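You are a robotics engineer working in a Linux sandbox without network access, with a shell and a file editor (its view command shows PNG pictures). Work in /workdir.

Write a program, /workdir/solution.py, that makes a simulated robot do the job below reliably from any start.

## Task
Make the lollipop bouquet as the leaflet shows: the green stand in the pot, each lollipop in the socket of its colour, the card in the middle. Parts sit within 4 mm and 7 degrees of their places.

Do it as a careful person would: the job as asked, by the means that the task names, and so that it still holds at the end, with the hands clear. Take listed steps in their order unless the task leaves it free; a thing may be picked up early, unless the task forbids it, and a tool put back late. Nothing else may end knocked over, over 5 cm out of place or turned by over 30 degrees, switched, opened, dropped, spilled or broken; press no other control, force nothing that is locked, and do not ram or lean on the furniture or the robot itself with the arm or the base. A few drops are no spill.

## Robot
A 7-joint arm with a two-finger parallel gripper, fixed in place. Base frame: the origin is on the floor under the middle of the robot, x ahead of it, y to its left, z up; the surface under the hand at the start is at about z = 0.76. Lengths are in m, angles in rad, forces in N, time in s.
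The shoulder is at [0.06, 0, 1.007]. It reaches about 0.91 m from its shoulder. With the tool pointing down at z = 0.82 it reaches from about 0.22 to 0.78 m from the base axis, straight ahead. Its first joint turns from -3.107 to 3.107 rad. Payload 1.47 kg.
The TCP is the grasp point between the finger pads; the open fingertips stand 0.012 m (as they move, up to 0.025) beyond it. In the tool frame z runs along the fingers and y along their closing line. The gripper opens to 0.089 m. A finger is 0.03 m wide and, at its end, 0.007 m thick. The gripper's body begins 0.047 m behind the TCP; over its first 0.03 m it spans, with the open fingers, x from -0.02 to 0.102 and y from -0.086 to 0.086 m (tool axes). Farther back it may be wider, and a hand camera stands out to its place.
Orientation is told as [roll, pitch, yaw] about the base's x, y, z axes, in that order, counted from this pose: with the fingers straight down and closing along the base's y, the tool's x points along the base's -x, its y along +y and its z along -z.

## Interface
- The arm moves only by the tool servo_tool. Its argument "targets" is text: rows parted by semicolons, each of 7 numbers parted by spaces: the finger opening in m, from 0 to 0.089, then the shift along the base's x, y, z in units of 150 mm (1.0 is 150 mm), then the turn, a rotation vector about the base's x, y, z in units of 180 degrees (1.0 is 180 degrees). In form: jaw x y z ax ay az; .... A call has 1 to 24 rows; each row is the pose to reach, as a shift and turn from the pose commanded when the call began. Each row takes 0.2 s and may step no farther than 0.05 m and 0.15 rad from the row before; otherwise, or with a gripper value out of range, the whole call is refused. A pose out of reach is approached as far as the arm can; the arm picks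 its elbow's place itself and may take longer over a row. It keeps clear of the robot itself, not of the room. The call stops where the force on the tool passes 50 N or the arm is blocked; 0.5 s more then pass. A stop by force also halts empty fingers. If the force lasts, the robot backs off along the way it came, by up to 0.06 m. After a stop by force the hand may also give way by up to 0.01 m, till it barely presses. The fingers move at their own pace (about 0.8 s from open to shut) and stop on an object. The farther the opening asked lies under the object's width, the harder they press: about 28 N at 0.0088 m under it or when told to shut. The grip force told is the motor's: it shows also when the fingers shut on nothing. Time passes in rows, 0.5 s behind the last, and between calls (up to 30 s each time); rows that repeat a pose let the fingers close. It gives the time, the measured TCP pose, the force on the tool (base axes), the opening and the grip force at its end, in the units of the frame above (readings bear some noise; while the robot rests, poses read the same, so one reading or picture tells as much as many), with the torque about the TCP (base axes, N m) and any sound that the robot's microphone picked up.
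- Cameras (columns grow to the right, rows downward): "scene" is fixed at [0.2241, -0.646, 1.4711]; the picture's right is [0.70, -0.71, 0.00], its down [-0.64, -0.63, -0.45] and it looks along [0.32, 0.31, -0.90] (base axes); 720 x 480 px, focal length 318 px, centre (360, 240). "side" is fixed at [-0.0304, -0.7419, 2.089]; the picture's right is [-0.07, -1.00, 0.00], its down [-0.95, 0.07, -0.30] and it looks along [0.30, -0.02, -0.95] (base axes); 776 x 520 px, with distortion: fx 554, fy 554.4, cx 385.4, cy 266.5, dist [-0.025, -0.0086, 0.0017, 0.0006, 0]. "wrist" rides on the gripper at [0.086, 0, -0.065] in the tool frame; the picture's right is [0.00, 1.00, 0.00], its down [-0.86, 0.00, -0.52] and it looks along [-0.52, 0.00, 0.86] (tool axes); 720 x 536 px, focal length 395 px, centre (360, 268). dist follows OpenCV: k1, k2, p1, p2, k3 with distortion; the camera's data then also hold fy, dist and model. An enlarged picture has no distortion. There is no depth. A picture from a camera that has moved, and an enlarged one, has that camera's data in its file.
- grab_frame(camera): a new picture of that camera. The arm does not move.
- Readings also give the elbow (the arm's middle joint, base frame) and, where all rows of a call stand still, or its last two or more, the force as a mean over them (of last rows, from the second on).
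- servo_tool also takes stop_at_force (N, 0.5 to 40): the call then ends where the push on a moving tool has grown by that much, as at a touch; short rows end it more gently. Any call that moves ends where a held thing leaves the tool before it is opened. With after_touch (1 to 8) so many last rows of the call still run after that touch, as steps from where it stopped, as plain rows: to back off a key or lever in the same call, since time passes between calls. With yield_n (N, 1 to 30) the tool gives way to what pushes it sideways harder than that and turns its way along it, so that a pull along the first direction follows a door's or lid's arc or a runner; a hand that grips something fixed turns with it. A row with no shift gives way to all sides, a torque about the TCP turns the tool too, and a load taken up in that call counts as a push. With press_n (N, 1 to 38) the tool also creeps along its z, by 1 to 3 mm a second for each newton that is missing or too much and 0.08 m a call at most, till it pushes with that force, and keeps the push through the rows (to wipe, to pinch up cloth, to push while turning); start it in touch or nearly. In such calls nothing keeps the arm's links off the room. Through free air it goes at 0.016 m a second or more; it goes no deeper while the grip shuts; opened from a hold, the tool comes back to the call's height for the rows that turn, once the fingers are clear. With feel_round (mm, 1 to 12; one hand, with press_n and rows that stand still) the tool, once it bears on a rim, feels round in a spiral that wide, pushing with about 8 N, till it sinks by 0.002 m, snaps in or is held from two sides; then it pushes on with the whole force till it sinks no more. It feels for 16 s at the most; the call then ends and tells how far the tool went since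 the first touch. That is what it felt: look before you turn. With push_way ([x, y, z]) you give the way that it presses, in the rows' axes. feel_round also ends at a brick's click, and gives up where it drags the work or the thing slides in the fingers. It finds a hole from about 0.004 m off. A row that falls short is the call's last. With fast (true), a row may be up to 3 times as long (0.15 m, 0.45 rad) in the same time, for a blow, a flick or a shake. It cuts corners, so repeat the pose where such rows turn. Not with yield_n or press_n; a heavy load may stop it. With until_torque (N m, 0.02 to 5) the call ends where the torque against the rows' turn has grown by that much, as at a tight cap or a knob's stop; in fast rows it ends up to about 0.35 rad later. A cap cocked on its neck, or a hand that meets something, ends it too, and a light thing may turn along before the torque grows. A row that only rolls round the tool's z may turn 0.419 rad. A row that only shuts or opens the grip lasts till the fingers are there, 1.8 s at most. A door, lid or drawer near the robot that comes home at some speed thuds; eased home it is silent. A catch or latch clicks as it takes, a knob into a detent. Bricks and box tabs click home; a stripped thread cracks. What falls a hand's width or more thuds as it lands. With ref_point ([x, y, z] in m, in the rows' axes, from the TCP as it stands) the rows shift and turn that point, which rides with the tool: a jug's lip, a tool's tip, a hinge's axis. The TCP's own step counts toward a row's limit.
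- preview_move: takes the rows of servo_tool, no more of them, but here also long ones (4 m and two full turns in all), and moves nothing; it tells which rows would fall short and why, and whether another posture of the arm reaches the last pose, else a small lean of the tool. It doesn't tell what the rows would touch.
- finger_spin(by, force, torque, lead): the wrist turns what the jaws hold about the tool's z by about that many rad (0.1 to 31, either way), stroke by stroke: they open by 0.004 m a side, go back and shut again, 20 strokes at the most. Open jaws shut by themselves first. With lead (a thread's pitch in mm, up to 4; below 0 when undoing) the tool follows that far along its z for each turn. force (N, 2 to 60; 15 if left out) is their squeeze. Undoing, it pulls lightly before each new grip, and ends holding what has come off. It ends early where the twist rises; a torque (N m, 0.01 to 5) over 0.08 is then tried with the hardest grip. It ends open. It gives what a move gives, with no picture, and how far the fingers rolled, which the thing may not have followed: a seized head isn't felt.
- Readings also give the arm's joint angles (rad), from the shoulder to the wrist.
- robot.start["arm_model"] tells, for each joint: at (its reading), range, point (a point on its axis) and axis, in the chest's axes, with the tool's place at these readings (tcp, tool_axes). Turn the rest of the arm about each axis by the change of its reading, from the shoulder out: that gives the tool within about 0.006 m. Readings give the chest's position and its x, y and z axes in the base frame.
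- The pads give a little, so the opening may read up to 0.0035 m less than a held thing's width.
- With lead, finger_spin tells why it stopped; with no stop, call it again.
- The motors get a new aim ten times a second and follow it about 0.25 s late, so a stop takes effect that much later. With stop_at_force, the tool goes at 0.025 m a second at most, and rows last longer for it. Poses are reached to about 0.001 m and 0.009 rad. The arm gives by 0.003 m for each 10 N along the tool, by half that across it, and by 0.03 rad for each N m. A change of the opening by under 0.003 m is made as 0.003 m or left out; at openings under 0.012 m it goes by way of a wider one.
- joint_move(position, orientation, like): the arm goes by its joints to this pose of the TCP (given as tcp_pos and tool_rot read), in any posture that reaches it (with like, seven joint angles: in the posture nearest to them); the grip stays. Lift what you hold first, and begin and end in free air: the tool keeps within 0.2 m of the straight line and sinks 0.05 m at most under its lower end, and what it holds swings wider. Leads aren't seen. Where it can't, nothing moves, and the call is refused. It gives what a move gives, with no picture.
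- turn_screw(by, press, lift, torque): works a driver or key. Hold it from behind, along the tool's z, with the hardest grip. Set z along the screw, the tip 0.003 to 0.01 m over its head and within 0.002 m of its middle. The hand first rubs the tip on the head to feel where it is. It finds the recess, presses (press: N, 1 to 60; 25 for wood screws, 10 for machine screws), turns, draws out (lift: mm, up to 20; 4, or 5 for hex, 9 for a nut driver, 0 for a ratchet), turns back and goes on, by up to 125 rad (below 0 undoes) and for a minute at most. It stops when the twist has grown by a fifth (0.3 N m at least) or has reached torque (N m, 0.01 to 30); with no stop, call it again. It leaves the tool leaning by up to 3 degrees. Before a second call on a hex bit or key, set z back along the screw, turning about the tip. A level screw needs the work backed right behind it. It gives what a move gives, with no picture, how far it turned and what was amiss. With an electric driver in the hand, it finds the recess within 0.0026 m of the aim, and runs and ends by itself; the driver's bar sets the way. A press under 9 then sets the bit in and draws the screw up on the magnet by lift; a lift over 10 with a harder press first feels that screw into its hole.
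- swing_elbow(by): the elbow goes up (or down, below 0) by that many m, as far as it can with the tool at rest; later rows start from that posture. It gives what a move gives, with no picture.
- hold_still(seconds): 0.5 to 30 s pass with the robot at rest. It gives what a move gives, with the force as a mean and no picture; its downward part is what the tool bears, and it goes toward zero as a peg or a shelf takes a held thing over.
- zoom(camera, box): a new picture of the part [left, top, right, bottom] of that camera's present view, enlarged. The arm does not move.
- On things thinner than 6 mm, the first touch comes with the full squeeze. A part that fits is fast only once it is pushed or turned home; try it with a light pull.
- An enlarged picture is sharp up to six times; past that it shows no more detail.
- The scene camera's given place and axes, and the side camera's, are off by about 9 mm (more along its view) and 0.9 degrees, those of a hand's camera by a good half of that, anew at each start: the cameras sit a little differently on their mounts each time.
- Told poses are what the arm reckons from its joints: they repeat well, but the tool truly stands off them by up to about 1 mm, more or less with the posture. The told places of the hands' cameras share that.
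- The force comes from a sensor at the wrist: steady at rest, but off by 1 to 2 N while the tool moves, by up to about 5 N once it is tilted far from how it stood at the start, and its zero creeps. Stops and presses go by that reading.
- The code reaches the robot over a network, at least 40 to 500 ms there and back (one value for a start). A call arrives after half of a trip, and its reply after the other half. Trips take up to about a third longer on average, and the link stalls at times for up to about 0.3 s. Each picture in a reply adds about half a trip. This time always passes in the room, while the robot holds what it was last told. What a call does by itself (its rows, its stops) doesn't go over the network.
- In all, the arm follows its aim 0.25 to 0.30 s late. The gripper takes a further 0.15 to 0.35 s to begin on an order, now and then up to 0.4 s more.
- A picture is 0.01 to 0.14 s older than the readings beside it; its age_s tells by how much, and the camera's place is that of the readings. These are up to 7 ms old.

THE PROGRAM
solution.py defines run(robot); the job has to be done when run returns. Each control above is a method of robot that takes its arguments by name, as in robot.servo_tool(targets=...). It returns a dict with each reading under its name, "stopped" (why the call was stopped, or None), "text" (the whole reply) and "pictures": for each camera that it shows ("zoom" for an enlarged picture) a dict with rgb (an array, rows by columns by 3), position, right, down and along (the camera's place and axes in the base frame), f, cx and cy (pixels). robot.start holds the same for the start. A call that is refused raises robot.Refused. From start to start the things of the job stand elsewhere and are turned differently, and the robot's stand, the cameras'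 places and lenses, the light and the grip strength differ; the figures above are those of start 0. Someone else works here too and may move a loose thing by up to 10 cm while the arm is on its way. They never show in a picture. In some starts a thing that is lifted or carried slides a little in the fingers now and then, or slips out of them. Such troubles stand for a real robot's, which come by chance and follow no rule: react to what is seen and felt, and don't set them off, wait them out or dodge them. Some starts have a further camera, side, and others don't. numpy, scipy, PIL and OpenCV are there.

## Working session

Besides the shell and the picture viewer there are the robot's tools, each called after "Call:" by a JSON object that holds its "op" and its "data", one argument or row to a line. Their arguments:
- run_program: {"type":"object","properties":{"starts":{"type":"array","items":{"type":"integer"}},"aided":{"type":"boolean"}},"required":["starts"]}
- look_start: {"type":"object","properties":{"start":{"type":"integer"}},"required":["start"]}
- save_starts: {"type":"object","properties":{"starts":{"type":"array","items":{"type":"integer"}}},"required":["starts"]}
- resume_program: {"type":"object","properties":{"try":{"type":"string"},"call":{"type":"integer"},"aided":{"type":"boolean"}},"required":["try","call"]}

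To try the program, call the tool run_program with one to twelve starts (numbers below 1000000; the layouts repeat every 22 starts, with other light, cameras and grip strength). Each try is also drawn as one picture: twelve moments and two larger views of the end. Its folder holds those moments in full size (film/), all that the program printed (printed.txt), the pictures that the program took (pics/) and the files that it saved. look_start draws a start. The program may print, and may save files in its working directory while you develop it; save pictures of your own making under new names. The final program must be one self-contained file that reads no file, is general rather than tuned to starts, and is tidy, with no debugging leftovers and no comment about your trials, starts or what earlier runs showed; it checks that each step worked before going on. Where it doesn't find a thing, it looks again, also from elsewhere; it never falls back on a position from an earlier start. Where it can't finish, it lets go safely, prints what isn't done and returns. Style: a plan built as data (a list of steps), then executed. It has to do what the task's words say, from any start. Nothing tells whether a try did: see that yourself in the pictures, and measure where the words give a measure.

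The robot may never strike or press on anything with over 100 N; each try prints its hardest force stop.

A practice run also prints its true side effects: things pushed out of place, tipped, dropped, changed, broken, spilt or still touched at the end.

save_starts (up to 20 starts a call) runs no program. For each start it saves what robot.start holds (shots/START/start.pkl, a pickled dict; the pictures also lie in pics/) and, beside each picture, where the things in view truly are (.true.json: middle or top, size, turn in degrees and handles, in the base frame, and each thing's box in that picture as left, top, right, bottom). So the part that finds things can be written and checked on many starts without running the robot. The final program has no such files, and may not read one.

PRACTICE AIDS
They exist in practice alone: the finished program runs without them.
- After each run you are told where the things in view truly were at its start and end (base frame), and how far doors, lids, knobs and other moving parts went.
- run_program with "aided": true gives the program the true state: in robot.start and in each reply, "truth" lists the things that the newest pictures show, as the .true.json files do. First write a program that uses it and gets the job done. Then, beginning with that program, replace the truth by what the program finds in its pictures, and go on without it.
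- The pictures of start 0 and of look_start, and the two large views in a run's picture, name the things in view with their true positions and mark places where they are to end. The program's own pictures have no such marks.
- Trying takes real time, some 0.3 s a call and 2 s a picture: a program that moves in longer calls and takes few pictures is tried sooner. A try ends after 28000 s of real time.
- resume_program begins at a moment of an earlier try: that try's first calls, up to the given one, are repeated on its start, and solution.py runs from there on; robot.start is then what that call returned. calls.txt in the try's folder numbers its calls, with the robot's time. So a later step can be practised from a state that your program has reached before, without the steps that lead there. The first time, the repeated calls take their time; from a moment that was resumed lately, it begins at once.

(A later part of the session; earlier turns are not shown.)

```bash
cd /workdir; cat src/m7_arm* src/m8_plan*
```

```text
# ---------------------------------------------------------------- moving the arm

POINTING_DOWN = np.diag([-1.0, 1.0, -1.0])


class Trouble(Exception):
    """A step did not work out."""


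class Arm:
    """The arm with its gripper and hand camera."""

    def __init__(self, robot):
        self.robot = robot
        self.kinematics = Kinematics(robot.start)
        self.mount, self.errors = np.eye(4), np.zeros(7)
        self.note(robot.start)
        self.jaw = min(self.width, WIDE_OPEN)
        self.load = NO_LOAD
        self.offset = robot.start["pictures"]["wrist"]["position"] - put(self.pose, CAMERA_AT)

    def note(self, reply):
        """Takes in the readings of a reply and tells why the call was stopped, if it was."""
        told = frame(reply["tcp_pos"], Rotation.from_euler("xyz", reply["tool_rot"]).as_matrix() @ POINTING_DOWN)
        self.joints = np.array(reply["joint angles"])
        self.pose = self.kinematics.drift(self.joints, self.errors) @ told
        self.width = reply["width"]
        log("    .", reply.get("time"), (self.pose[:3, 3] * 1e3).round(1), self.width, reply["grip_force"], np.array(reply["contact_force"]), reply.get("stopped") or "", reply.get("sound") or "")
        return reply.get("stopped")

    def follow(self, poses, **options):
        rows = [[self.jaw, *(pose[:3, 3] - self.pose[:3, 3]) / 0.15,
                 *turn_between(self.pose[:3, :3], pose[:3, :3]) / np.pi] for pose in poses]
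        targets = "; ".join(" ".join(f"{number:.6f}" for number in row) for row in rows)
        try:
            return self.note(self.robot.servo_tool(targets=targets, **options))
        except self.robot.Refused as refusal:
            return str(refusal)

    def move(self, goal, step=0.025, **options):
        """Goes straight to the pose and tells why it stopped short, if it did."""
        poses = between(self.pose, goal, step, 0.1)[1:]
        while len(poses) > 22:
            stopped, poses = self.follow(poses[:22], **options), poses[22:]
            if stopped:
                return stopped
        return self.follow([*poses, goal], **options)

    def glide(self, goal, **options):
        if self.move(goal, **options):
            raise Trouble("a move was stopped")

    def grip(self, jaw):
        if jaw != self.jaw:
            self.jaw = jaw
            self.follow([self.pose])

    def picture(self):
        view = View(self.robot.grab_frame(camera="wrist")["pictures"]["wrist"], self.offset, self.width, self.joints)
        view.correct(self.kinematics.drift(self.joints, self.errors), self.mount)
        self.pose = view.tool
        return view

    def gaps_to(self, joints, solids):
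        """How far arm, hand and load stay from each solid in each posture."""
        poses = self.kinematics.forward(joints)
        tips, _, body = hand_beads(round(self.width, 3))
        return np.minimum(gaps_to(poses, np.vstack([tips[::3], body, self.load]), solids),
                          self.kinematics.gaps_to(joints, solids))

    def route(self, posture, solids):
        """Postures that lead to the given one with the TCP near the straight line, or above it.

        The way may be tight at its ends, and very tight only at a solid that is so near there; else it is wide."""
        ends = np.array([self.joints, posture])
        places, tight = self.kinematics.forward(ends)[:, :3, 3], self.gaps_to(ends, solids) - 0.003
        tight = np.minimum(tight, np.maximum(tight.min(0), 0.018))
        stride, drawback = (0.7, 2.0) if len(self.load) else (1.2, 0.3)
        shares = span(0, 1, stride / max(np.abs(ends[1] - ends[0]).max(), 0.1))[:, None]
        detours = itertools.product((0, 0.025, 0.05, 0.08, 0.12, 0.18, 0.25), (0, 0.06, 0.12, 0.25))
        best = -np.inf, None
        for lift, inward in sorted(detours, key=lambda detour: detour[0] + drawback * detour[1]):
            plain = ends[0] + shares * (ends[1] - ends[0])
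            poses = self.kinematics.forward(plain)
            poses[:, :3, 3] = places[0] + shares * (places[1] - places[0]) + lift * Z
            poses[:, :2, 3] *= 1 - inward
            joints, merit = self.kinematics.solve(poses, plain)
            stops = [ends[0], *joints[(merit > 0) & (np.abs(joints[:, None] - ends).max(2).min(1) > 0.02)], ends[1]]
            path = np.vstack([np.linspace(a, b, 2 + int(np.abs(b - a).max() / 0.04)) for a, b in zip(stops, stops[1:])])
            gaps = self.gaps_to(path, solids)
            wanted = np.minimum((tight[:, None] + 0.08 * np.abs(path[:, None] - ends).max(2)).min(2), 0.04)
            spare = (gaps - wanted).min()
            if spare > best[0] and (gaps.min(1) > tight.min(1, initial=0.008)).all():
                best = spare, stops[1:]
            if spare >= 0:
                break
        log("route", round(best[0] * 1e3), (tight.min(0) * 1e3).round(), lift, inward, len(best[1] or ()))
        if best[1] is None:
            raise Trouble("there is no free way")
        return best[1]

    def jump(self, pose, posture, halvings=2):
        """One move by the joints; where the robot refuses it, two shorter ones."""
        rpy = Rotation.from_matrix(pose[:3, :3] @ POINTING_DOWN).as_euler("xyz")
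        try:
            reply = self.robot.joint_move(position=pose[:3, 3].tolist(), orientation=rpy.tolist(),
                                          like=posture.tolist())
        except self.robot.Refused as refusal:
            log("refused", refusal)
            if not halvings:
                raise Trouble("the robot refuses the move") from refusal
            middle = (self.joints + posture) / 2
            self.jump(self.kinematics.forward(middle)[0], middle, halvings - 1)
            return self.jump(pose, posture, halvings - 1)
        if self.note(reply):
            raise Trouble("a move was stopped")
        log("jump off by", np.abs(self.joints - posture).max().round(2), (self.joints - posture).round(2) if np.abs(self.joints - posture).max() > .1 else "")

    def travel(self, posture, solids):
        """Goes to the posture through free air."""
        for stop in self.route(posture, solids):
            self.jump(self.kinematics.forward(stop)[0], stop)

    def face(self, target, distance, side, solids):
        """Brings the camera to look at the target, as nearly from the given side as it can."""
        outward = np.arctan2(*(target - self.kinematics.shoulder)[1::-1])
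        sides = np.vstack([unit(side), Z, heading(*grid(np.radians(range(0, 360, 30)), [1.3, 1.05, 0.8]).T)])
        options = [(2 * angle(way, side) + 0.25 * abs(roll) + 4 * farther, way, roll, farther) for way in sides
                   for roll in (0, 0.7, -0.7, 1.4, -1.4) for farther in (0, 0.08)]
        options.sort(key=lambda option: option[0])
        for first in range(0, len(options), 30):
            batch = options[first:first + 30]
            cameras = np.array([along(target + (distance + farther) * way, -way, np.cross(heading(outward + roll), way))
                                for _, way, roll, farther in batch])
            joints, merit = self.kinematics.postures(cameras @ inverse(NOMINAL_MOUNT))
            good = (merit > 0.08) & (self.gaps_to(joints, solids) > 0.03).all(0)
            if good.any():
                self.travel(joints[good.argmax()], solids)
                return self.grip(self.jaw if len(self.load) else WIDE_OPEN)
        raise Trouble("there is no place to look from")


# ---------------------------------------------------------------- ways to hold the parts, and places for them

# A hold grips one of a part's solids, which has this width, with the fingers this far open before. It offers a grasp
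# for each mix of its options, of which the first are the best. A tight hold takes any values between its options.
Hold = namedtuple("Hold", "solid axis opening width options cost tight", defaults=[0.0, False])

# The tool's azimuth, lean and slant about the hold's axis in degrees; a station on that axis, and its x and z in the
# tool frame; whether the tool comes in endwise (1) or from above (0); the bearing and length of a shove.
Options = namedtuple("Options", "azimuth lean slant station x z endwise bearing length", defaults=[(0,)] * 9)
OPTION_COSTS = Options(0, 0.02, 0.012, 12, 15, 120, 0.2, 0, 0)
ALL_ROUND, ANY_TURN = range(0, 360, 12), (-30, 390)
HEAD_SLANTS = -48, -54, -42, -36, -30, -20, -10, 0, 10, 20


def plumb(pose):
    return along(pose[:3, 3], -Z, pose[:3, 2])


def stands_in_hole(pose):
    return pose[2, 2] < -0.9


def either_way(most, step):
    return sorted(span(-most, most, step), key=abs)


HEAD_HOLD = Hold(0, plumb, opening=0.046, width=0.030, options=Options(
    ALL_ROUND, lean=(0, 8, -8), slant=HEAD_SLANTS, x=(-0.007, 0, 0.007), z=(0.016, 0.019)))
NARROW_HEAD_HOLD = HEAD_HOLD._replace(opening=0.038, cost=0.5, options=Options(
    ALL_ROUND, lean=(0, 10, -10, 18, -18, 25, -25), slant=HEAD_SLANTS, x=(-0.007, -0.010, 0, 0.010),
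    z=(0.016, 0.019, 0.0215)))
TIGHT_HEAD_HOLD = HEAD_HOLD._replace(opening=0.036, cost=2.0, tight=True, options=Options(
    ANY_TURN, lean=(0, -36, 36), slant=(0, -68, 68), x=(0, -0.012, 0.012), z=(0.016, 0.022), endwise=(0, 1)))
STICK_HOLD = Hold(1, np.array, opening=0.014, width=0.0045, cost=1.0, options=Options(
    ALL_ROUND, slant=(84, 90, 96, 78, 102, 66, 114, 54), station=span(0.047, 0.107, 0.010),
    z=(0.017, 0.019, 0.021, 0.0225)))
TIGHT_STICK_HOLD = STICK_HOLD._replace(opening=0.010, cost=2.0, tight=True, options=Options(
    ANY_TURN, slant=(90, 30, 150), station=(0.038, 0.109), x=(0, -0.012, 0.012), z=(0.017, 0.023), endwise=(0, 1)))

POST_HOLD = Hold(1, lambda pose: pose @ POST, opening=0.036, width=0.018, options=Options(
    ALL_ROUND, slant=either_way(32, 8), station=(0.011, 0.007), z=[0.015]))
TIGHT_POST_HOLD = POST_HOLD._replace(cost=1.0, tight=True, options=Options(
    ANY_TURN, lean=(0, -10, 10), slant=(0, -85, 85), station=(0.011, 0.005, 0.014), x=(0, -0.008, 0.008),
    z=(0.015, 0.020), endwise=(0, 1)))

CARD_HOLD = Hold(1, np.array, opening=0.020, width=0.0058, options=Options(
    ALL_ROUND, slant=(35, 42, 28, 50, 58, 65), station=(0.066, 0.058, 0.050, 0.074), z=(0.016, 0.020), endwise=[1]))
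TIGHT_CARD_HOLD = CARD_HOLD._replace(opening=0.014, cost=1.0, tight=True, options=Options(
    ANY_TURN, slant=(90, 30, 150), station=(0.080, 0.047, 0.148), x=(0, -0.0135, 0.0135), z=(0.017, 0.0235),
    endwise=(0, 1)))
DISC_HOLD = Hold(0, np.array, opening=0.030, width=0.004, options=Options(
    (0, 180), slant=either_way(60, 10), station=(-0.008, -0.016), z=[0.018], endwise=[1]))

# A shove pushes a lollipop's head with the shut fingers.
SHOVE = Hold(0, plumb, opening=0.0, width=0.0, tight=True, options=Options(
    ANY_TURN, lean=(0, -45, 45), slant=(0, -68, 68), x=(0, -0.022, 0.022), z=(0.012, 0.032), endwise=(0, 1),
    bearing=ANY_TURN, length=(0.025, 0.08)))

# Two fingertips that are pushed against the card's face turn it until it lies flat against them.
DISC_PUSH = Hold(0, np.array, opening=0.030, width=0.030, options=Options(
    (90, 270), slant=(30, 40, 20, 50, 60), station=(-0.004, -0.012), x=[-0.0148], z=[0.023], endwise=[1]))

HOLDS = {"stand": [POST_HOLD, TIGHT_POST_HOLD], "card": [CARD_HOLD, TIGHT_CARD_HOLD],
         **dict.fromkeys(COLOURS, [HEAD_HOLD, NARROW_HEAD_HOLD, STICK_HOLD, TIGHT_HEAD_HOLD, TIGHT_STICK_HOLD])}
TIPS = {"stand": 0 * Z, "card": CARD_STICK * Z, **dict.fromkeys(COLOURS, STICK * Z)}

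Offers = namedtuple("Offers", "tools hovers lifts costs merits")


def offers_of(hold, pose, rows):
    """The tool poses that rows of a hold's options give on a part at this pose, and the shifts to hover and to lift."""
    axes = Rotation.from_euler("ZXY", rows[:, :3] * [1, 1, -1], degrees=True).as_matrix()
    chosen = Options(*rows.T[..., None])
    places = chosen.station * Z - chosen.x * axes[:, :, 0] - chosen.z * axes[:, :, 2]
    tools, endwise = hold.axis(pose) @ frame(places, axes), (chosen.endwise > 0.5) | stands_in_hole(pose)
    hovers = 0.08 * np.where(endwise, -tools[:, :3, 2], unit(Z - tools[:, 2:3, 1] * tools[:, :3, 1]))
    lifts = np.where(endwise, -0.08 * pose[:3, 2] if stands_in_hole(pose) else hovers, 0.08 * Z)
    costs = hold.cost + np.abs(rows - [option[0] for option in hold.options]) @ OPTION_COSTS
    return Offers(tools, hovers, lifts, costs, 10 * (-0.3 - tools[:, 2, 2]))


# A berth is where a part goes: its seats there, all as good, and the way in, both in the frame of the host.
# The last stretch of the way, the depth, lies in a hole.
Berth = namedtuple("Berth", "host seats way depth")


def berth_in_hole(host, mouth, depth, length, rolls):
    seats = [mouth @ upright((depth - length) * Z, roll) for roll in np.radians(rolls)]
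    return Berth(host, np.array(seats), mouth[:3, 2], depth)


BERTHS = {
    "stand": Berth("pot", np.array([upright(POT_FLOOR * Z, k * np.pi / 2) for k in range(4)]), -Z, POT_RIM - POT_FLOOR),
    "card": berth_in_hole("stand", POST, POST_DEPTH, CARD_STICK, [0]),
    **{colour: berth_in_hole("stand", SOCKETS[colour], SOCKET_DEPTH, STICK, ALL_ROUND) for colour in COLOURS}}

# The lollipops leave the hand no room to follow the card all the way down the post.
CARD_ENTRIES = [berth_in_hole("stand", POST, 0.030, CARD_STICK, rolls) for rolls in (range(-42, 43, 6), ALL_ROUND)]


def card_rest():
    """The berth where a card can wait: flat on the lollipop holder, with its stick out over an edge."""
    seats = [along(mark[:3] - 0.042 * way, way, side * np.cross(Z, way))
             for mark in oblong(*HOLDER.half[:2], 0.0335, 0.034) for side in (1, -1)
             for way in (spin(turn * Z) @ np.cross(mark[3:], Z) for turn in (0, 0.45, -0.45, 0.9, -0.9))]
    return Berth("holder", np.array([seat for seat in seats if HOLDER.gap(seat[:3, 3] - 0.018 * Z) < -0.014]), -Z, 0.0)


# ---------------------------------------------------------------- choosing grasps and seats

Grasp = namedtuple("Grasp", "hold tool hover lift posture room merit")
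Delivery = namedtuple("Delivery", "grasp seat posture merit")


def hover_over(tools, way, depth):
    """The shift from a seat to where the hand camera has both part and host in sight."""
    return -(depth + 0.035) * way - 0.035 * tools[..., :3, 2]


class Planner:
    """Rates the ways to take a part and to bring it to a berth, with all other things where they are."""

    def __init__(self, kinematics, poses, name, tried=()):
        self.kinematics, self.poses, self.name, self.tried = kinematics, poses, name, tried
        self.pose = poses[name]
        self.floor = solids_of(poses, FLOOR)
        self.others = solids_of(poses, but=(name, *FLOOR))
        self.beads = beads_of(MODELS[name].bulk, 0.004)

    def elbow_room(self, tools, shifts, opening, own=(), worst=0.0):
        """How freely the hand passes from the tool poses by these shifts: 1 at best, below 0 not at all.

        Where it is worse than the worst, it is not told how much."""
        tips, blades, body = hand_beads(opening)
        tests = [(tips, self.floor, 0.0005, 0.002), (tips, own, 0.001, 0.003), (tips, self.others, 0.0012, 0.010),
                 (blades, own, 0.001, 0.003), (blades, self.others, 0.0012, 0.010),
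                 (body, own, 0.003, 0.006), (body, self.others, 0.004, 0.022), (body, self.floor, 0.005, 0.012)]
        merit = np.ones(len(tools))
        for shift, (beads, solids, least, ample) in itertools.product(shifts, tests):
            left = merit > worst
            spare = clearance(shifted(tools, shift)[left], beads, solids, ample) - least
            merit[left] = np.minimum(merit[left], spare / np.where(spare > 0, ample - least, 0.01))
        return merit

    def reach(self, tools, shifts):
        """The postures at the first shift, and how easily the arm goes on from there by the others."""
        postures, merit = self.kinematics.postures(shifted(tools, shifts[0]))
        joints = postures
        for shift in shifts:
            joints, ease = self.kinematics.solve(shifted(tools, shift), joints)
            room = self.kinematics.gaps_to(joints, self.floor + self.others).min(0)
            merit = np.min([merit, ease, 8 * (room - 0.012)], 0)
        return postures, np.minimum(merit / 0.25 - 0.1, 1)

    def pinned_by(self):
        """The lollipops that lie on the part."""
        drops = [frame(-depth * Z) for depth in span(0.003, 0.08, 0.002)]
        own, beads = solids_of(self.poses, [self.name]), beads_of(LOLLIPOP, 0.002)
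        return [colour for colour in COLOURS if colour != self.name and colour in self.poses
                and clearance(drops @ self.poses[colour], beads, own).min() < -0.002]

    def tip_shows(self, held):
        """For each pose of the part in the hand, whether the hand camera sees its tip from above."""
        tips = put(held, [TIPS[self.name]])[:, 0]
        seen = local(NOMINAL_MOUNT, tips)
        right, down = (seen[:, :2] / np.maximum(seen[:, 2:], 1e-3)).T
        steep = (np.abs(held[:, 2, 2]) > 0.4) & (np.abs((unit(tips - CAMERA_AT) * held[:, :3, 2]).sum(1)) > 0.35)
        return (np.abs(right) < 0.5) & (down > -0.62) & (down < 0.05) & steep

    def shoves(self, offers, rows):
        """The offers set back beside the head, with the push as their lift, rated by how it hits and where it ends."""
        chosen = Options(*rows.T)
        head, ways, lengths = self.pose[:3, 3], heading(np.radians(chosen.bearing)), chosen.length[:, None]
        fingers = put(offers.tools, np.vstack(hand_beads(0.0)[:2])[:, :3]) - head
        ahead = (fingers * ways[:, None]).sum(-1)
        aside = norm(fingers - ahead[..., None] * ways[:, None])
        touch = np.where(aside < HEAD, ahead + np.sqrt(np.abs(HEAD ** 2 - aside ** 2)), -aside)
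        weights = np.exp((touch - touch.max(1, keepdims=True)) / 0.001)
        normals = -unit(((fingers - touch[..., None] * ways[:, None]) * weights[..., None]).sum(1))
        ends = head + lengths * unit((ways + normals) * [1, 1, 0])
        gain = np.subtract(*(np.min([solid.gap(place) for solid in self.others], 0) for place in (ends, head)))
        start, end = (local(self.poses["table"], place)[..., 1] for place in (head, ends))
        merits = [offers.merits, 8 * ((normals * ways).sum(1) - 0.8), 100 * (HEAD - 0.004 - aside.min(1)),
                  (gain - 0.006) / 0.03, (end + 0.13) / 0.03, (max(start, 0.13) - end) / 0.015]
        return offers._replace(tools=shifted(offers.tools, -(touch.max(1)[:, None] + 0.006) * ways),
                               lifts=(lengths + 0.006) * ways, merits=np.min(merits, 0))

    def offers(self, hold, rows, lifted, aimed):
        """The offers for these rows of options; those that were tried before cost more."""
        offers = offers_of(hold, self.pose, rows)
        tools, hovers, lifts, costs, merits = self.shoves(offers, rows) if hold is SHOVE else offers
        if aimed:
            merits = np.where(self.tip_shows(inverse(tools) @ self.pose), merits, -9)
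        for tool in self.tried:
            near = norm(tools[:, :3, 3] - tool[:3, 3]) < 0.01
            costs = costs + 2 * (near & (norm(turn_between(tools[:, :3, :3], tool[:3, :3])) < 0.3))
        return Offers(tools, hovers, lifts * lifted, costs, merits)

    def rate(self, hold, offers, worst=0.0):
        """For each offer the room that hand and part have, the ease that the arm has, and its posture at the hover."""
        own, fixed = solids_of(self.poses, [self.name]), solids_of(self.poses, but=(self.name, *COLOURS))
        room = np.minimum(offers.merits, self.elbow_room(
            offers.tools, [share * offers.hovers for share in (0, 0.2, 0.45, 0.7, 1)], hold.opening, own, worst))
        ease, postures, left = np.full(len(room), -9.0), np.zeros((len(room), 7)), room > worst
        if left.any():
            tools, hovers, lifts = (part[left] for part in offers[:3])
            beads, poses = self.beads[:1] if hold is SHOVE else self.beads, np.broadcast_to(self.pose, tools.shape)
            drag = [clearance(shifted(poses, share * lifts), beads, fixed, 0.0) for share in (0, 0.15, 0.4, 0.7, 1)]
            ungripped = own[:hold.solid] + own[hold.solid + 1:]
            room[left] = np.min([room[left], 1 + 400 * (np.min(drag, 0) - drag[0]),
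                                 self.elbow_room(tools, [0], hold.width, ungripped, worst),
                                 self.elbow_room(tools, [lifts / 3, lifts / 1.5, lifts], hold.width, (), worst)], 0)
            postures[left], ease[left] = self.reach(tools, [hovers, 0, lifts])
        return room, ease, postures

    def grasps(self, hold, lifted=True, aimed=False):
        """The grasps of this hold that can be made, about the best first; aimed ones keep the tip in sight."""
        def promise(rows):
            some = self.offers(hold, rows, lifted, aimed)
            room, ease, _ = self.rate(hold, some, worst=-1.5)
            return np.minimum(room, 0.5 * ease) - 0.03 * some.costs

        bounds = [list(map(end, hold.options)) for end in (min, max)]
        offers = self.offers(hold, climb(promise, *bounds) if hold.tight else grid(*hold.options), lifted, aimed)
        order = np.argsort(offers.costs, kind="stable")
        order = order[offers.merits[order] > 0]
        for batch in np.array_split(order, len(order) // 500 + 1):
            some = Offers(*(part[batch] for part in offers))
            room, ease, postures = self.rate(hold, some)
            merit = room + ease - some.costs
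            for k in np.argsort(-merit):
                if min(room[k], ease[k]) > 0:
                    yield Grasp(hold, some.tools[k], some.hovers[k], some.lifts[k], postures[k], room[k], merit[k])

    def delivery(self, grasps, berth):
        """The best of these grasps (of one hold) with its best seat in the berth, or None."""
        hold, host = grasps[0].hold, self.poses[berth.host]
        pairs = grid(range(len(grasps)), range(len(berth.seats)))
        goals, way = host @ berth.seats[pairs[:, 1]], host[:3, :3] @ berth.way
        tools = goals @ inverse(self.pose) @ np.array([grasp.tool for grasp in grasps])[pairs[:, 0]]
        hover, back = hover_over(tools, way, berth.depth), -0.06 * tools[:, :3, 2]
        inward = [0, -berth.depth * way, (hover - berth.depth * way) / 2, hover]
        room = np.minimum(self.elbow_room(tools, inward, hold.width),
                          self.elbow_room(tools, [0, back / 3, back], hold.opening))
        bystanders = solids_of(self.poses, but=(self.name, berth.host, "pot", *FLOOR))
        for shift in inward:
            room = np.minimum(room, 150 * (clearance(shifted(goals, shift), self.beads, bystanders, 0.01) - 0.002))
        left = np.flatnonzero(room > 0)
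        if not len(left):
            return None
        postures, ease = self.reach(tools[left], [hover[left], -berth.depth * way, 0, back[left]])
        starts = [grasps[k] for k in pairs[left, 0]]
        merit = room[left] + ease + [start.merit for start in starts]
        merit -= 0.08 * np.abs(postures - [start.posture for start in starts]).max(1)
        if berth.depth:
            mouth = put(goals[0], TIPS[self.name]) - (berth.depth + 0.012) * way
            eyes = put(tools[left], [CAMERA_AT])[:, 0] - (berth.depth + 0.005) * way
            merit -= sum(0.5 * hidden(mouth, eyes, bystanders, margin) for margin in (0.003, 0.007, 0.012))
        best = np.where(ease > 0, merit, -np.inf).argmax()
        seat = berth.seats[pairs[left[best], 1]]
        return Delivery(starts[best], seat, postures[best], merit[best]) if ease[best] > 0 else None

    def choose(self, berth, tight=False):
        """The best way to take the part and bring it to the berth, or None; tight holds are a last resort."""
        best = None
        for hold in HOLDS[self.name]:
            if hold.tight and (not tight or best and best.grasp.room > 0.25):
                break
            grasps = self.grasps(hold, aimed=berth.depth > 0)
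            for _ in range(5):
                if best and best.merit > 3.2 - hold.cost and not hold.tight:
                    break
                some = list(itertools.islice(grasps, max(4, 180 // len(berth.seats))))
                delivery = some and self.delivery(some, berth)
                if delivery and (not best or (delivery.grasp.room > best.grasp.room + 0.1 if hold.tight
                                              else delivery.merit > best.merit)):
                    best = delivery
                if not some or (best and best.merit > some[-1].merit + 1.5):
                    break
        return best

    def turning_grasp(self, goal):
        """A grasp with which the card can be turned to the goal where it stands, or None."""
        for hold in (DISC_HOLD, CARD_HOLD):
            for grasp in itertools.islice(self.grasps(hold, lifted=False), 40):
                tool = goal @ inverse(self.pose) @ grasp.tool
                path = np.vstack([between(grasp.tool, tool, 0.02, 0.15), [shifted(tool, -0.06 * tool[:3, 2])]])
                room, ease = self.elbow_room(path, [0], hold.opening), self.kinematics.solve(path, grasp.posture)[1]
                if np.min([room, ease]) > 0.02:
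                    return grasp
        return None

    def turning_push(self, goal):
        """A push that turns the card to the goal where it stands, or None."""
        offers = offers_of(DISC_PUSH, goal, grid(*DISC_PUSH.options))
        pushes = 0.03 * unit(offers.tools[:, :3, 2] * [1, 1, 0])
        tools = shifted(offers.tools, -pushes)
        room = self.elbow_room(tools, [offers.hovers, offers.hovers / 2, 0, pushes / 2, pushes], DISC_PUSH.opening)
        postures, ease = self.reach(tools, [offers.hovers, 0, pushes])
        merit = np.minimum(room, ease)
        k = (merit - 0.2 * offers.costs).argmax()
        if merit[k] <= 0:
            return None
        return Grasp(DISC_PUSH, tools[k], offers.hovers[k], pushes[k], postures[k], room[k], merit[k])

    def clearing(self, resting, pitches=(0,)):
        """A berth of free places on the board from which the part, resting like this, is easy to take."""
        board, hold = self.poses["board"], HOLDS[self.name][0]
        resting = frame(axes=resting)
        resting[2, 3] = 0.001 - (put(resting, self.beads[:, :3])[:, 2] - self.beads[:, 3]).min()
        spots = np.array([upright((x, y, 0), yaw) @ resting for x, y, yaw in
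                          grid(span(-0.26, 0.26, 0.04), span(-0.11, 0.11, 0.037), np.radians(range(0, 360, 30)))])
        spots = spots[(np.abs(put(spots, self.beads[:, :3])[..., :2]) < BOARD.half[:2] - 0.008).all((1, 2))]
        room = clearance(board @ spots, self.beads, self.others)
        roomy = np.argsort(-room)[:160]
        spots = spots[roomy]
        tools = board @ spots @ inverse(resting) @ offers_of(hold, resting, grid(*hold.options)[:1]).tools[0]
        merit = room[roomy] / 0.05 + self.elbow_room(tools, [0, 0.04 * Z], hold.opening)
        merit += self.reach(tools, [0.08 * Z, 0])[1] + np.random.default_rng(0).uniform(0, 0.3, len(spots))
        turns = [frame(axes=spin(pitch * Y) @ spin(roll * Z)) for pitch in pitches for roll in either_way(0.7, 0.35)]
        seats = [spot @ turn for spot in spots[np.argsort(-merit)[:16]] for turn in turns]
        return Berth("board", np.array(seats), -Z, 0.0)

    def parking(self):
        """The berth where the part can wait; a lollipop that stands on its head may be put down steeply."""
        if self.name == "card":
            return card_rest()
        ahead = Planner(self.kinematics, {**self.poses, "bouquet": self.poses.get("pot", np.eye(4))}, self.name)
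        if self.name == "stand":
            return ahead.clearing(np.eye(3))
        rise = np.arcsin(np.clip(self.pose[2, 2], -1, 1))
        pitches = (0, 0.13) if rise < 0.8 else (0, rise / 2, rise)
        return ahead.clearing(along((0, 0, 0), heading(0, -0.113), Z)[:3, :3], pitches)
```

```bash
cd /workdir; cat src/m9_bench*
```

```text
# ---------------------------------------------------------------- keeping track of the things

# Each stop of a tour has the camera's place, 0.38 m over the board, and the point on the board that it looks at.
TOURS = [[((-0.36, -0.14), (-0.31, -0.05)), ((-0.30, 0.10), (-0.28, -0.05)), ((-0.05, 0.10), (-0.05, -0.07)),
          ((0.20, 0.07), (0.15, -0.07)), ((0.18, -0.18), (0.17, -0.04)), ((-0.08, -0.15), (-0.08, -0.05))],
         [((-0.16, -0.10), (-0.10, 0.08)), ((0.12, -0.10), (0.10, 0.08)), ((0.30, -0.08), (0.30, 0.08)),
          ((0.04, -0.02), (0.00, -0.10)), ((-0.22, 0.00), (-0.30, 0.05)), ((-0.45, 0.05), (-0.48, 0.02)),
          ((-0.48, -0.15), (-0.45, -0.05))]]

# What the arm keeps clear of, in the board's frame, before it has seen the things.
UNSEEN = [box((-1.0, 0.45), (-0.2, 1.0), (-0.05, 0.0)), box((-0.4, 0.3), (0.15, 0.4), (0, 0.27)),
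          box((-0.4, 0.3), (-0.15, 0.15), (0, 0.09)), box((0.12, 0.36), (-0.05, 0.15), (0, 0.2))]

# How far from its seat a part may be seen, in metres and degrees; a lollipop this near can only be in its socket.
SEATED = {"stand": (0.0035, 5.0), "card": (0.0035, 3.5), **dict.fromkeys(COLOURS, (0.005, 6.0))}


class Lost(Trouble):
    """A thing is not where it was."""


def title(name):
    return f"the {name} lollipop" if name in COLOURS else f"the {name}"


class Poses(dict):
    """The poses of the things that have been found, by their names."""

    def __missing__(self, name):
        raise Lost(f"{title(name)} was not found")


class Bench:
    """Where the things are, kept up to date with the hand camera."""

    def __init__(self, arm):
        self.arm, self.poses = arm, Poses()
        self.gain = np.ones(3, np.float32)

    def picture(self):
        view = self.arm.picture()
        view.gain = self.gain
        log_view(view, self)
        return view

    def tour(self, stops, board, solids):
        views = []
        for eye, target in stops:
            eye, target = put(board, [[*eye, 0.38], [*target, 0]])
            self.arm.face(target, norm(eye - target), eye - target, solids + [solid.at(board) for solid in UNSEEN])
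            views.append(self.picture())
            views[-1].load = self.arm.load
        return views

    def discover(self):
        """Finds the workplace and the things on it, and how the hand camera sits."""
        seen = [View(picture) for picture in self.arm.robot.start["pictures"].values()]
        for stops in TOURS:
            board = spot_board(seen, self.arm.kinematics.shoulder)[1]
            views = self.tour(stops, board, [])
            self.arm.mount, self.arm.errors, board = calibrate(views, board, self.arm.kinematics)
            log("calibrated", round(board.support, 2), (self.arm.errors * 1e3).round(1))
            if board.support > 0.5:
                break
            seen += views
        else:
            raise Trouble("the work board was not found")
        self.gain = white_balance(views, board.pose)
        for view in views:
            view.gain = self.gain
        table = fit(MODELS["table"], views, board.pose, (0.03, 0.015, 0, 0, 0, 0.025)).pose
        leaflet = fit(MODELS["leaflet"], views, table @ frame((0.045, 0.173, 0)), (0.02, 0.008, 0, 0, 0, 0.01)).pose
        self.poses.update(board=board.pose, table=table, gifts=table, leaflet=leaflet)
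        self.survey(self.find(THINGS, views), TOURS[::-1])

    def find(self, names, views):
        """Finds these things in the views, first where they were, and tells which of them it could not find."""
        missing = []
        for name in names:
            former = [self.poses.pop(name)] if name in self.poses else []
            seats = []
            if name in BERTHS and BERTHS[name].host in self.poses:
                seats = self.poses[BERTHS[name].host] @ BERTHS[name].seats[:4 if name == "stand" else 1]
            pose = Finder(views, self.poses).find(name, [*former, *seats])
            if pose is None:
                missing.append(name)
                continue
            # The card's faces look alike; it is taken to have turned the shorter way.
            reversed_card = name == "card" and former and pose[:3, 1] @ former[0][:3, 1] < 0
            self.poses[name] = pose @ upright((0, 0, 0), np.pi) if reversed_card else pose
            log("found", name, None if pose is None else (local(self.poses["board"], pose[:3, 3]) * 1e3).round(1))
        return missing

    def survey(self, names, tours=TOURS):
        """Looks for these things from one set of places, and for those still missing from the next."""
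        for stops in tours:
            if names:
                names = self.find(names, self.tour(stops, self.poses["board"], solids_of(self.poses)))

    def examine(self, names, middle):
        """Finds these things anew from near their middle: from above and from two sides."""
        views = []
        for side in (heading(-2.4, 0.8), heading(-0.7, 0.8), Z):
            self.arm.face(middle, 0.26, self.poses["board"][:3, :3] @ side, solids_of(self.poses))
            views.append(self.picture())
        self.survey(self.find(names, views))

    def review(self):
        self.examine(BOUQUET, put(self.poses["pot"], 0.15 * Z))

    def refit(self, name, views):
        """Makes a thing's pose more exact from close views, and tells whether they show enough of it for that."""
        model, others = MODELS[name], solids_of(self.poses, but=[name, *FLOOR])
        found = newest = track(model, views, self.poses[name], SPREADS[name], others)
        if len(views) > 1:
            newest = fit(model, views[-1:], found.pose, 0.3 * np.array(SPREADS[name]), others, search=False)
        log("  refit", name, round(min(found.support, newest.support), 2), newest.marks, (local(self.poses[name], found.pose[:3, 3]) * 1e3).round(1), np.degrees(turn_between(np.eye(3), (inverse(self.poses[name]) @ found.pose)[:3, :3])).round(1))
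        if newest.marks < 20:
            return False
        if min(found.support, newest.support) < 0.45:
            raise Lost(f"{title(name)} is not where it was")
        riders = [part for part in BERTHS if BERTHS[part].host == name and self.seated(part)]
        for part in riders:
            self.poses[part] = found.pose @ inverse(self.poses[name]) @ self.poses[part]
        if name == "stand" and self.seated(name):
            self.poses["pot"] = found.pose @ inverse(self.poses[name]) @ self.poses["pot"]
        self.poses[name] = found.pose
        return True

    def confirm(self, name):
        """Looks whether a part that was just let go has stayed there; a seated one is taken to lie on its seat."""
        released = self.poses[name]
        was_seated = self.seated(name)
        self.refit(name, [self.picture()])
        if was_seated and self.sits(name, BERTHS[name], 0.006, 6):
            self.poses[name] = released

    def sits(self, name, berth, shift, turn):
        """Whether a part lies within a shift and a turn (in degrees) of a seat in the berth."""
        if name not in self.poses or berth.host not in self.poses:
            return False
        pose, seats = self.poses[name], self.poses[berth.host] @ berth.seats
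        shifts = norm(put(seats, [TIPS[name] / 2])[:, 0] - put(pose, TIPS[name] / 2))
        turns = norm(turn_between(seats[:, :3, :3], pose[:3, :3]))
        if name in COLOURS:
            turns = angle(seats[:, :3, 2], pose[:3, 2])
        return bool(((shifts < shift) & (turns < np.radians(turn))).any())

    def seated(self, name):
        """Whether a part sits in its place in the bouquet."""
        return self.sits(name, BERTHS[name], *SEATED[name])

    def touching(self, name, gap=0.003):
        """The loose lollipops within this gap of a part, the nearest first."""
        own, beads = solids_of(self.poses, [name]), beads_of(LOLLIPOP, 0.002)
        gaps = {colour: clearance(self.poses[colour], beads, own)[0] for colour in COLOURS
                if colour != name and colour in self.poses and not self.seated(colour)}
        return [colour for colour in sorted(gaps, key=gaps.get) if gaps[colour] < gap]

    def within_reach(self, colour):
        """Whether a lollipop will still be easy to take when the rest of the bouquet stands."""
        if self.seated(colour) or not {colour, "pot"} <= self.poses.keys():
            return True
        gone = {"stand", *COLOURS} - {colour, *self.touching(colour)}
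        poses = {name: pose for name, pose in self.poses.items() if name not in gone}
        planner = Planner(self.arm.kinematics, {**poses, "bouquet": poses["pot"]}, colour)
        return any(grasp.room > 0.15 for hold in HOLDS[colour] if not hold.tight
                   for grasp in itertools.islice(planner.grasps(hold), 30))

    def in_post(self, name):
        """Whether the card's stick stands in the post, however deep and however turned."""
        if name not in self.poses or "stand" not in self.poses:
            return False
        tip = local(self.poses["stand"] @ POST, put(self.poses[name], TIPS[name]))
        return bool(stands_in_hole(self.poses[name]) and norm(tip[:2]) < 0.006 and tip[2] > 0.01)
```

```bash
cd /workdir; cat src/m9b_work*
```

```text
# ---------------------------------------------------------------- handling the parts

# How far a part may have moved in the fingers, along and about the tool's axes.
SLIDE = np.array([0.002, 0.0005, 0.002, 0.02, 0.06, 0.02])


class Hand:
    """Takes parts and puts them into berths."""

    def __init__(self, robot):
        self.arm = Arm(robot)
        self.bench = Bench(self.arm)
        self.poses = self.bench.poses
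        self.part = self.grasp = self.held = self.glimpse = None
        self.refuge = []
        self.tried = defaultdict(list)

    def planner(self, name):
        return Planner(self.arm.kinematics, self.poses, name, self.tried[name])

    def travel(self, posture):
        self.refuge = []
        self.arm.travel(posture, solids_of(self.poses, but=[self.part]))

    def withdraw(self):
        """Goes back into free air."""
        while self.refuge:
            self.arm.move(self.refuge.pop(0), step=0.01, stop_at_force=15)

    def gripping(self, hold):
        return 0.4 * hold.width < self.arm.width and abs(self.arm.width - hold.width) < 0.005

    def hold_on(self, name, grasp, held):
        self.part, self.grasp, self.held = name, grasp, held
        self.arm.load = beads_of([solid.at(held) for solid in MODELS[name].bulk], 0.01)
        self.poses[name] = self.arm.pose @ held

    def let_go(self):
        self.poses[self.part] = self.arm.pose @ self.held
        self.part, self.glimpse, self.arm.load = None, None, NO_LOAD
        self.arm.grip(self.grasp.hold.opening)

    def release(self):
        """Opens the fingers and draws them back."""
        self.let_go()
        self.refuge = [shifted(self.arm.pose, -0.06 * self.arm.pose[:3, 2])]
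        self.withdraw()

    def inspect(self):
        """Takes a picture and finds how the part lies in the fingers; the picture before helps if it agrees."""
        if not self.gripping(self.grasp.hold):
            raise Lost(f"{title(self.part)} left the fingers")
        view = self.bench.picture()
        others = [solid.at(inverse(view.tool)) for solid in solids_of(self.poses, but=[self.part, *FLOOR])]
        model, glimpse, pads = MODELS[self.part], view.in_hand(), frame(0.015 * Z)
        found = track(model, [glimpse], self.held, 2.5 * SLIDE, others, pads, held=True)
        if self.glimpse:
            both = fit(model, [glimpse, self.glimpse], found.pose, SLIDE, others, pads, held=True)
            found = both if both.support > 0.88 * found.support else found
        log("  held", self.part, round(found.support, 2), found.marks, "at", (found.pose[:3, 3] * 1e3).round(1), "tip", (put(found.pose, TIPS[self.part]) * 1e3).round(1), "turn", np.degrees(turn_between(self.held[:3, :3], found.pose[:3, :3])).round(1))
        if found.support < 0.35:
            raise Trouble(f"{title(self.part)} does not show in the fingers")
        self.glimpse = glimpse
        self.hold_on(self.part, self.grasp, found.pose)
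        return view

    def close_in(self, name, grasp):
        """Brings the fingers to their place at the part by sight, and tells how the part lies to the tool."""
        arm, relative = self.arm, inverse(self.poses[name]) @ grasp.tool
        arm.grip(min(arm.jaw, grasp.hold.opening))
        self.travel(grasp.posture)
        arm.grip(grasp.hold.opening)
        self.refuge = [arm.pose]
        views = []
        for _ in range(2):
            views.append(self.bench.picture())
            self.bench.refit(name, views)
            tool = self.poses[name] @ relative
            if norm(tool[:3, 3] - grasp.tool[:3, 3]) > 0.008:
                raise Lost(f"{title(name)} has moved")
            self.refuge = [shifted(tool, grasp.hover)]
            arm.glide(shifted(tool, 0.45 * grasp.hover), step=0.005, stop_at_force=4)
        self.tried[name].append(tool)
        if arm.move(tool, step=0.003, stop_at_force=4):
            if norm(arm.pose[:3, 3] - tool[:3, 3]) > 0.003:
                raise Trouble("the fingers met something")
            arm.glide(shifted(arm.pose, 0.001 * unit(grasp.hover)))
        self.bench.refit(name, [*views, self.bench.picture()])
        return inverse(relative)

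    def seize(self, name, grasp):
        held = self.close_in(name, grasp)
        self.arm.grip(max(grasp.hold.width - 0.012, 0))
        if not self.gripping(grasp.hold):
            self.arm.grip(grasp.hold.opening)
            raise Lost(f"the fingers missed {title(name)}")
        self.hold_on(name, grasp, held)

    def shove(self, name, grasp):
        log("== shove", name, round(grasp.room, 2), (self.poses["board"][:3, :3].T @ grasp.lift * 1e3).round())
        self.close_in(name, grasp)
        self.refuge.insert(0, self.arm.pose)
        self.arm.move(shifted(self.arm.pose, grasp.lift), step=0.003, stop_at_force=6)
        self.withdraw()

    def lift(self):
        start = self.arm.pose
        top = shifted(start, self.grasp.lift)
        if self.arm.move(top, step=0.005, stop_at_force=12) and self.gripping(self.grasp.hold):
            self.arm.move(start, step=0.005, stop_at_force=6)
            self.let_go()
            raise Trouble("the part does not come up")
        self.refuge = []
        self.inspect()

    def tool_for(self, berth, seat, height=0.0):
        """The tool's pose that holds the part this far over a seat."""
        return self.poses[berth.host] @ shifted(seat, -height * berth.way) @ inverse(self.held)

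    def aim(self, berth, seat):
        """Brings the part just over the berth's mouth by sight; False if the way needs planning anew."""
        planned = self.tool_for(berth, seat, berth.depth + 0.005)
        for _ in range(5):
            view = self.inspect()
            seen = not berth.depth or self.bench.refit(berth.host, [view])
            tool = self.tool_for(berth, seat, berth.depth + (0.005 if seen else 0.015))
            if norm(tool[:3, 3] - planned[:3, 3]) > 0.018:
                return False
            change = norm(tool[:3, 3] - self.arm.pose[:3, 3])
            self.refuge = [self.tool_for(berth, seat, berth.depth + 0.035)]
            self.arm.glide(tool, step=0.005, stop_at_force=5)
            if change < 0.002 or not berth.depth:
                break
        return True

    def push(self, berth, seat):
        """Lowers the part until it bears, and tells whether it is then in its seat.

        A tip that bears on the mouth tells how far it truly is from the camera; the aim is mended by that."""
        goal = seat
        for _ in range(3):
            self.arm.move(self.tool_for(berth, goal, -0.002), step=0.002, stop_at_force=6)
            log("push", self.part, "short", round((self.tool_for(berth, seat)[:3, 3] - self.arm.pose[:3, 3]) @ self.poses[berth.host][:3, :3] @ berth.way * 1e3, 1))
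            if not berth.depth:
                self.hold_on(self.part, self.grasp, self.held)
                return self.bench.sits(self.part, berth, 0.012, 20)
            self.glimpse = None
            self.bench.refit(berth.host, [self.inspect()])
            log_seat(self.bench, self.part, berth)
            if self.bench.sits(self.part, berth, 0.0045, 6):
                return True
            tip, eye = local(self.poses[berth.host], put(self.arm.pose, [put(self.held, TIPS[self.part]), CAMERA_AT]))
            height = (put(seat, TIPS[self.part]) - tip) @ berth.way - berth.depth
            if abs(height) > 0.007:
                break
            sight = unit(tip - eye)
            goal = shifted(seat, height * (berth.way * (sight @ berth.way) - sight) / max(sight @ berth.way, 0.35))
            self.arm.glide(self.tool_for(berth, goal, berth.depth + height + 0.004), step=0.002, stop_at_force=5)
        return False

    def bring(self, berth):
        """Puts the held part into the berth."""
        name = self.part
        for _ in range(5):
            self.withdraw()
            self.hold_on(name, self.grasp, self.held)
            delivery = self.planner(name).delivery([self.grasp._replace(tool=self.arm.pose)], berth)
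            if not delivery:
                raise Trouble(f"{title(name)} cannot be brought to its place as it is held")
            self.travel(delivery.posture)
            try:
                if self.aim(berth, delivery.seat) and self.push(berth, delivery.seat):
                    return self.release()
            except Lost:
                if not self.gripping(self.grasp.hold):
                    raise
                self.look_around()
        raise Trouble(f"{title(name)} does not go in")

    def carry(self, name, delivery, berth):
        log("== carry", name, berth.host, delivery.grasp.hold[0], delivery.grasp.hold.opening, round(delivery.grasp.room, 2), round(delivery.merit, 2))
        disturbed = self.bench.touching(name)
        self.seize(name, delivery.grasp)
        self.lift()
        self.bring(berth)
        if (name, berth.host) != ("card", "stand"):
            self.bench.confirm(name)
        self.bench.survey(disturbed)

    def look_around(self):
        """Finds all things anew but the one in the hand."""
        self.withdraw()
        self.poses.pop(self.part, None)
        self.bench.survey([name for name in THINGS if name != self.part])

    def put_down(self):
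        """Puts the held part aside: at rest if it can, else as it is held, else right below."""
        self.hold_on(self.part, self.grasp, self.held)
        planner = self.planner(self.part)
        as_held = self.poses["board"][:3, :3].T @ planner.pose[:3, :3]
        for berth in (planner.parking(), planner.clearing(as_held)):
            try:
                return self.bring(berth)
            except Trouble:
                log(traceback.format_exc())
                if not self.gripping(self.grasp.hold):
                    return self.let_go()
        top = self.arm.pose
        self.arm.move(shifted(top, (BOARD_TOP - top[2, 3]) * Z), step=0.005, stop_at_force=4)
        self.let_go()
        self.refuge = [top]

    def recover(self, name):
        """After a trouble with a part: gets the hand empty and clear, and finds the things anew."""
        self.withdraw()
        if self.part:
            self.arm.follow([self.arm.pose])
            if self.gripping(self.grasp.hold):
                self.put_down()
            else:
                self.let_go()
        try:
            self.look_around()
            self.bench.examine([name], put(self.poses[name], TIPS[name] / 2))
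        except Trouble as trouble:
            print(f"Trouble while looking around: {trouble}.")
            log(traceback.format_exc())


# ---------------------------------------------------------------- the steps
# A step's action is tried until its check holds. It is told how often it was tried before, and dares more each time.

def lay_aside(hand, name, least=0.0, tight=False):
    """Lays a part down where it is easy to take; False if there is no grasp on it with the least room."""
    planner = hand.planner(name)
    berth = planner.parking()
    delivery = planner.choose(berth, tight)
    if not delivery or delivery.grasp.room < least:
        return False
    hand.carry(name, delivery, berth)
    return True


def make_room(hand, name):
    """Lays aside a loose lollipop near the part, if it can; the nearest of those that lie on top goes first."""
    near = hand.bench.touching(name, 0.045)
    return any(lay_aside(hand, colour) for colour in sorted(near, key=lambda c: len(hand.planner(c).pinned_by())))


def free_lollipop(hand, colour, tries):
    """Gets a lollipop out of a tight spot: by a safe grasp, by clearing round it, by a shove or by a narrow grasp."""
    if hand.planner(colour).pinned_by() and make_room(hand, colour):
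        return
    if lay_aside(hand, colour, least=0.2 - 0.05 * tries, tight=True) or make_room(hand, colour):
        return
    shove = next(hand.planner(colour).grasps(SHOVE), None)
    if shove:
        hand.shove(colour, shove)
        hand.look_around()
    elif not lay_aside(hand, colour, tight=True):
        raise Trouble("no grasp was found")


def place_stand(hand, name, tries):
    planner, berth = hand.planner(name), BERTHS[name]
    if planner.pinned_by() and tries < 3 and make_room(hand, name):
        return
    toward_back = (hand.poses["pot"] @ berth.seats)[:, :3, 1] @ hand.poses["board"][:3, 1]
    for seats in (berth.seats[[toward_back.argmax()]], berth.seats):
        choice = berth._replace(seats=seats)
        delivery = planner.choose(choice)
        if delivery:
            return hand.carry(name, delivery, choice)
        if tries < 2 and make_room(hand, name):
            return
    if not lay_aside(hand, name, tight=True):
        raise Trouble("no grasp was found")


def place_lollipop(hand, colour, tries):
    planner, berth = hand.planner(colour), BERTHS[colour]
    if planner.pinned_by() and tries < 4:
        return
    delivery = planner.choose(berth)
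    log("plan", colour, tries, delivery and round(delivery.merit, 2))
    if delivery and delivery.merit > 2.2 - 1.2 * tries:
        hand.carry(colour, delivery, berth)
    elif tries:
        free_lollipop(hand, colour, tries - 1)


def insert_card(hand, name, _tries):
    for entry in CARD_ENTRIES:
        delivery = hand.planner(name).choose(entry)
        if delivery:
            hand.carry(name, delivery, entry)
            hand.poses[name] = hand.poses[name] @ frame((POST_DEPTH - entry.depth) * Z)
            return hand.bench.review()
    if not lay_aside(hand, name, tight=True):
        raise Trouble("no grasp was found")


def turn_card(hand, name, _tries):
    """Turns the card toward its place by a stroke that the arm can make: in the fingers, or else by a push."""
    berth, planner = BERTHS[name], hand.planner(name)
    turn = turn_between(planner.pose[:3, :3], (hand.poses["stand"] @ berth.seats[0])[:3, :3]) @ Z
    for stroke in (3.2, 1.2, 0.6, 0.3):
        seat = upright((0, 0, 0), np.clip(turn, -stroke, stroke) - turn) @ berth.seats[0]
        goal = hand.poses["stand"] @ seat
        if grasp := planner.turning_grasp(goal):
            log("== turn", np.degrees(turn).round(1), stroke, grasp.hold.solid, round(grasp.merit, 2))
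            hand.seize(name, grasp)
            goal[:2, 3] = hand.poses[name][:2, 3]
            hand.arm.move(goal @ inverse(hand.held), step=0.002, stop_at_force=6)
            hand.release()
            return hand.bench.review()
        if stroke < 0.7 and (push := planner.turning_push(goal)):
            log("== turn", np.degrees(turn).round(1), stroke, "push", round(push.merit, 2))
            hand.shove(name, push)
            return hand.bench.review()
    raise Trouble("no grasp was found")


# Stages follow the leaflet's order; within a stage the order is free. Stage 0 only prepares, and may be given up.
Step = namedtuple("Step", "stage words part action check")
PLAN = [
    *(Step(0, f"{title(colour)} within reach", colour, free_lollipop, Bench.within_reach) for colour in COLOURS),
    Step(1, "the green stand in the pot", "stand", place_stand, Bench.seated),
    *(Step(2, f"{title(colour)} in its socket", colour, place_lollipop, Bench.seated) for colour in COLOURS),
    Step(3, "the card in the middle", "card", insert_card, Bench.in_post),
    Step(4, "the card facing the red lollipop", "card", turn_card, Bench.seated),
]
MOST_TRIES, MOST_PREPARING = 12, 4


def open_steps(plan, bench):
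    return [step for step in plan if not step.check(bench, step.part)]


def execute(plan, hand):
    tries = dict.fromkeys(plan, 0)
    while steps := open_steps([step for step in plan if step.stage or tries[step] < MOST_PREPARING], hand.bench):
        step = min(steps, key=lambda step: (step.stage, tries[step]))
        if tries[step] >= MOST_TRIES:
            return
        try:
            step.action(hand, step.part, tries[step])
        except Trouble as trouble:
            print(f"Trouble with {step.words}: {trouble}.")
            log(traceback.format_exc())
            hand.recover(step.part)
        tries[step] += 1 if step.part in hand.poses else 3
        log_seat(hand.bench, step.part, BERTHS[step.part])


def run(robot):
    hand = Hand(robot)
    try:
        hand.bench.discover()
        execute(PLAN, hand)
        hand.arm.face(hand.poses["pot"][:3, 3], 0.48, Z, solids_of(hand.poses))
    except Trouble as trouble:
        print(f"Stopped: {trouble}.")
    left = open_steps([step for step in PLAN if step.stage], hand.bench)
    print("Not done: " + "; ".join(step.words for step in left) + "." if left else "The bouquet is done.")
```

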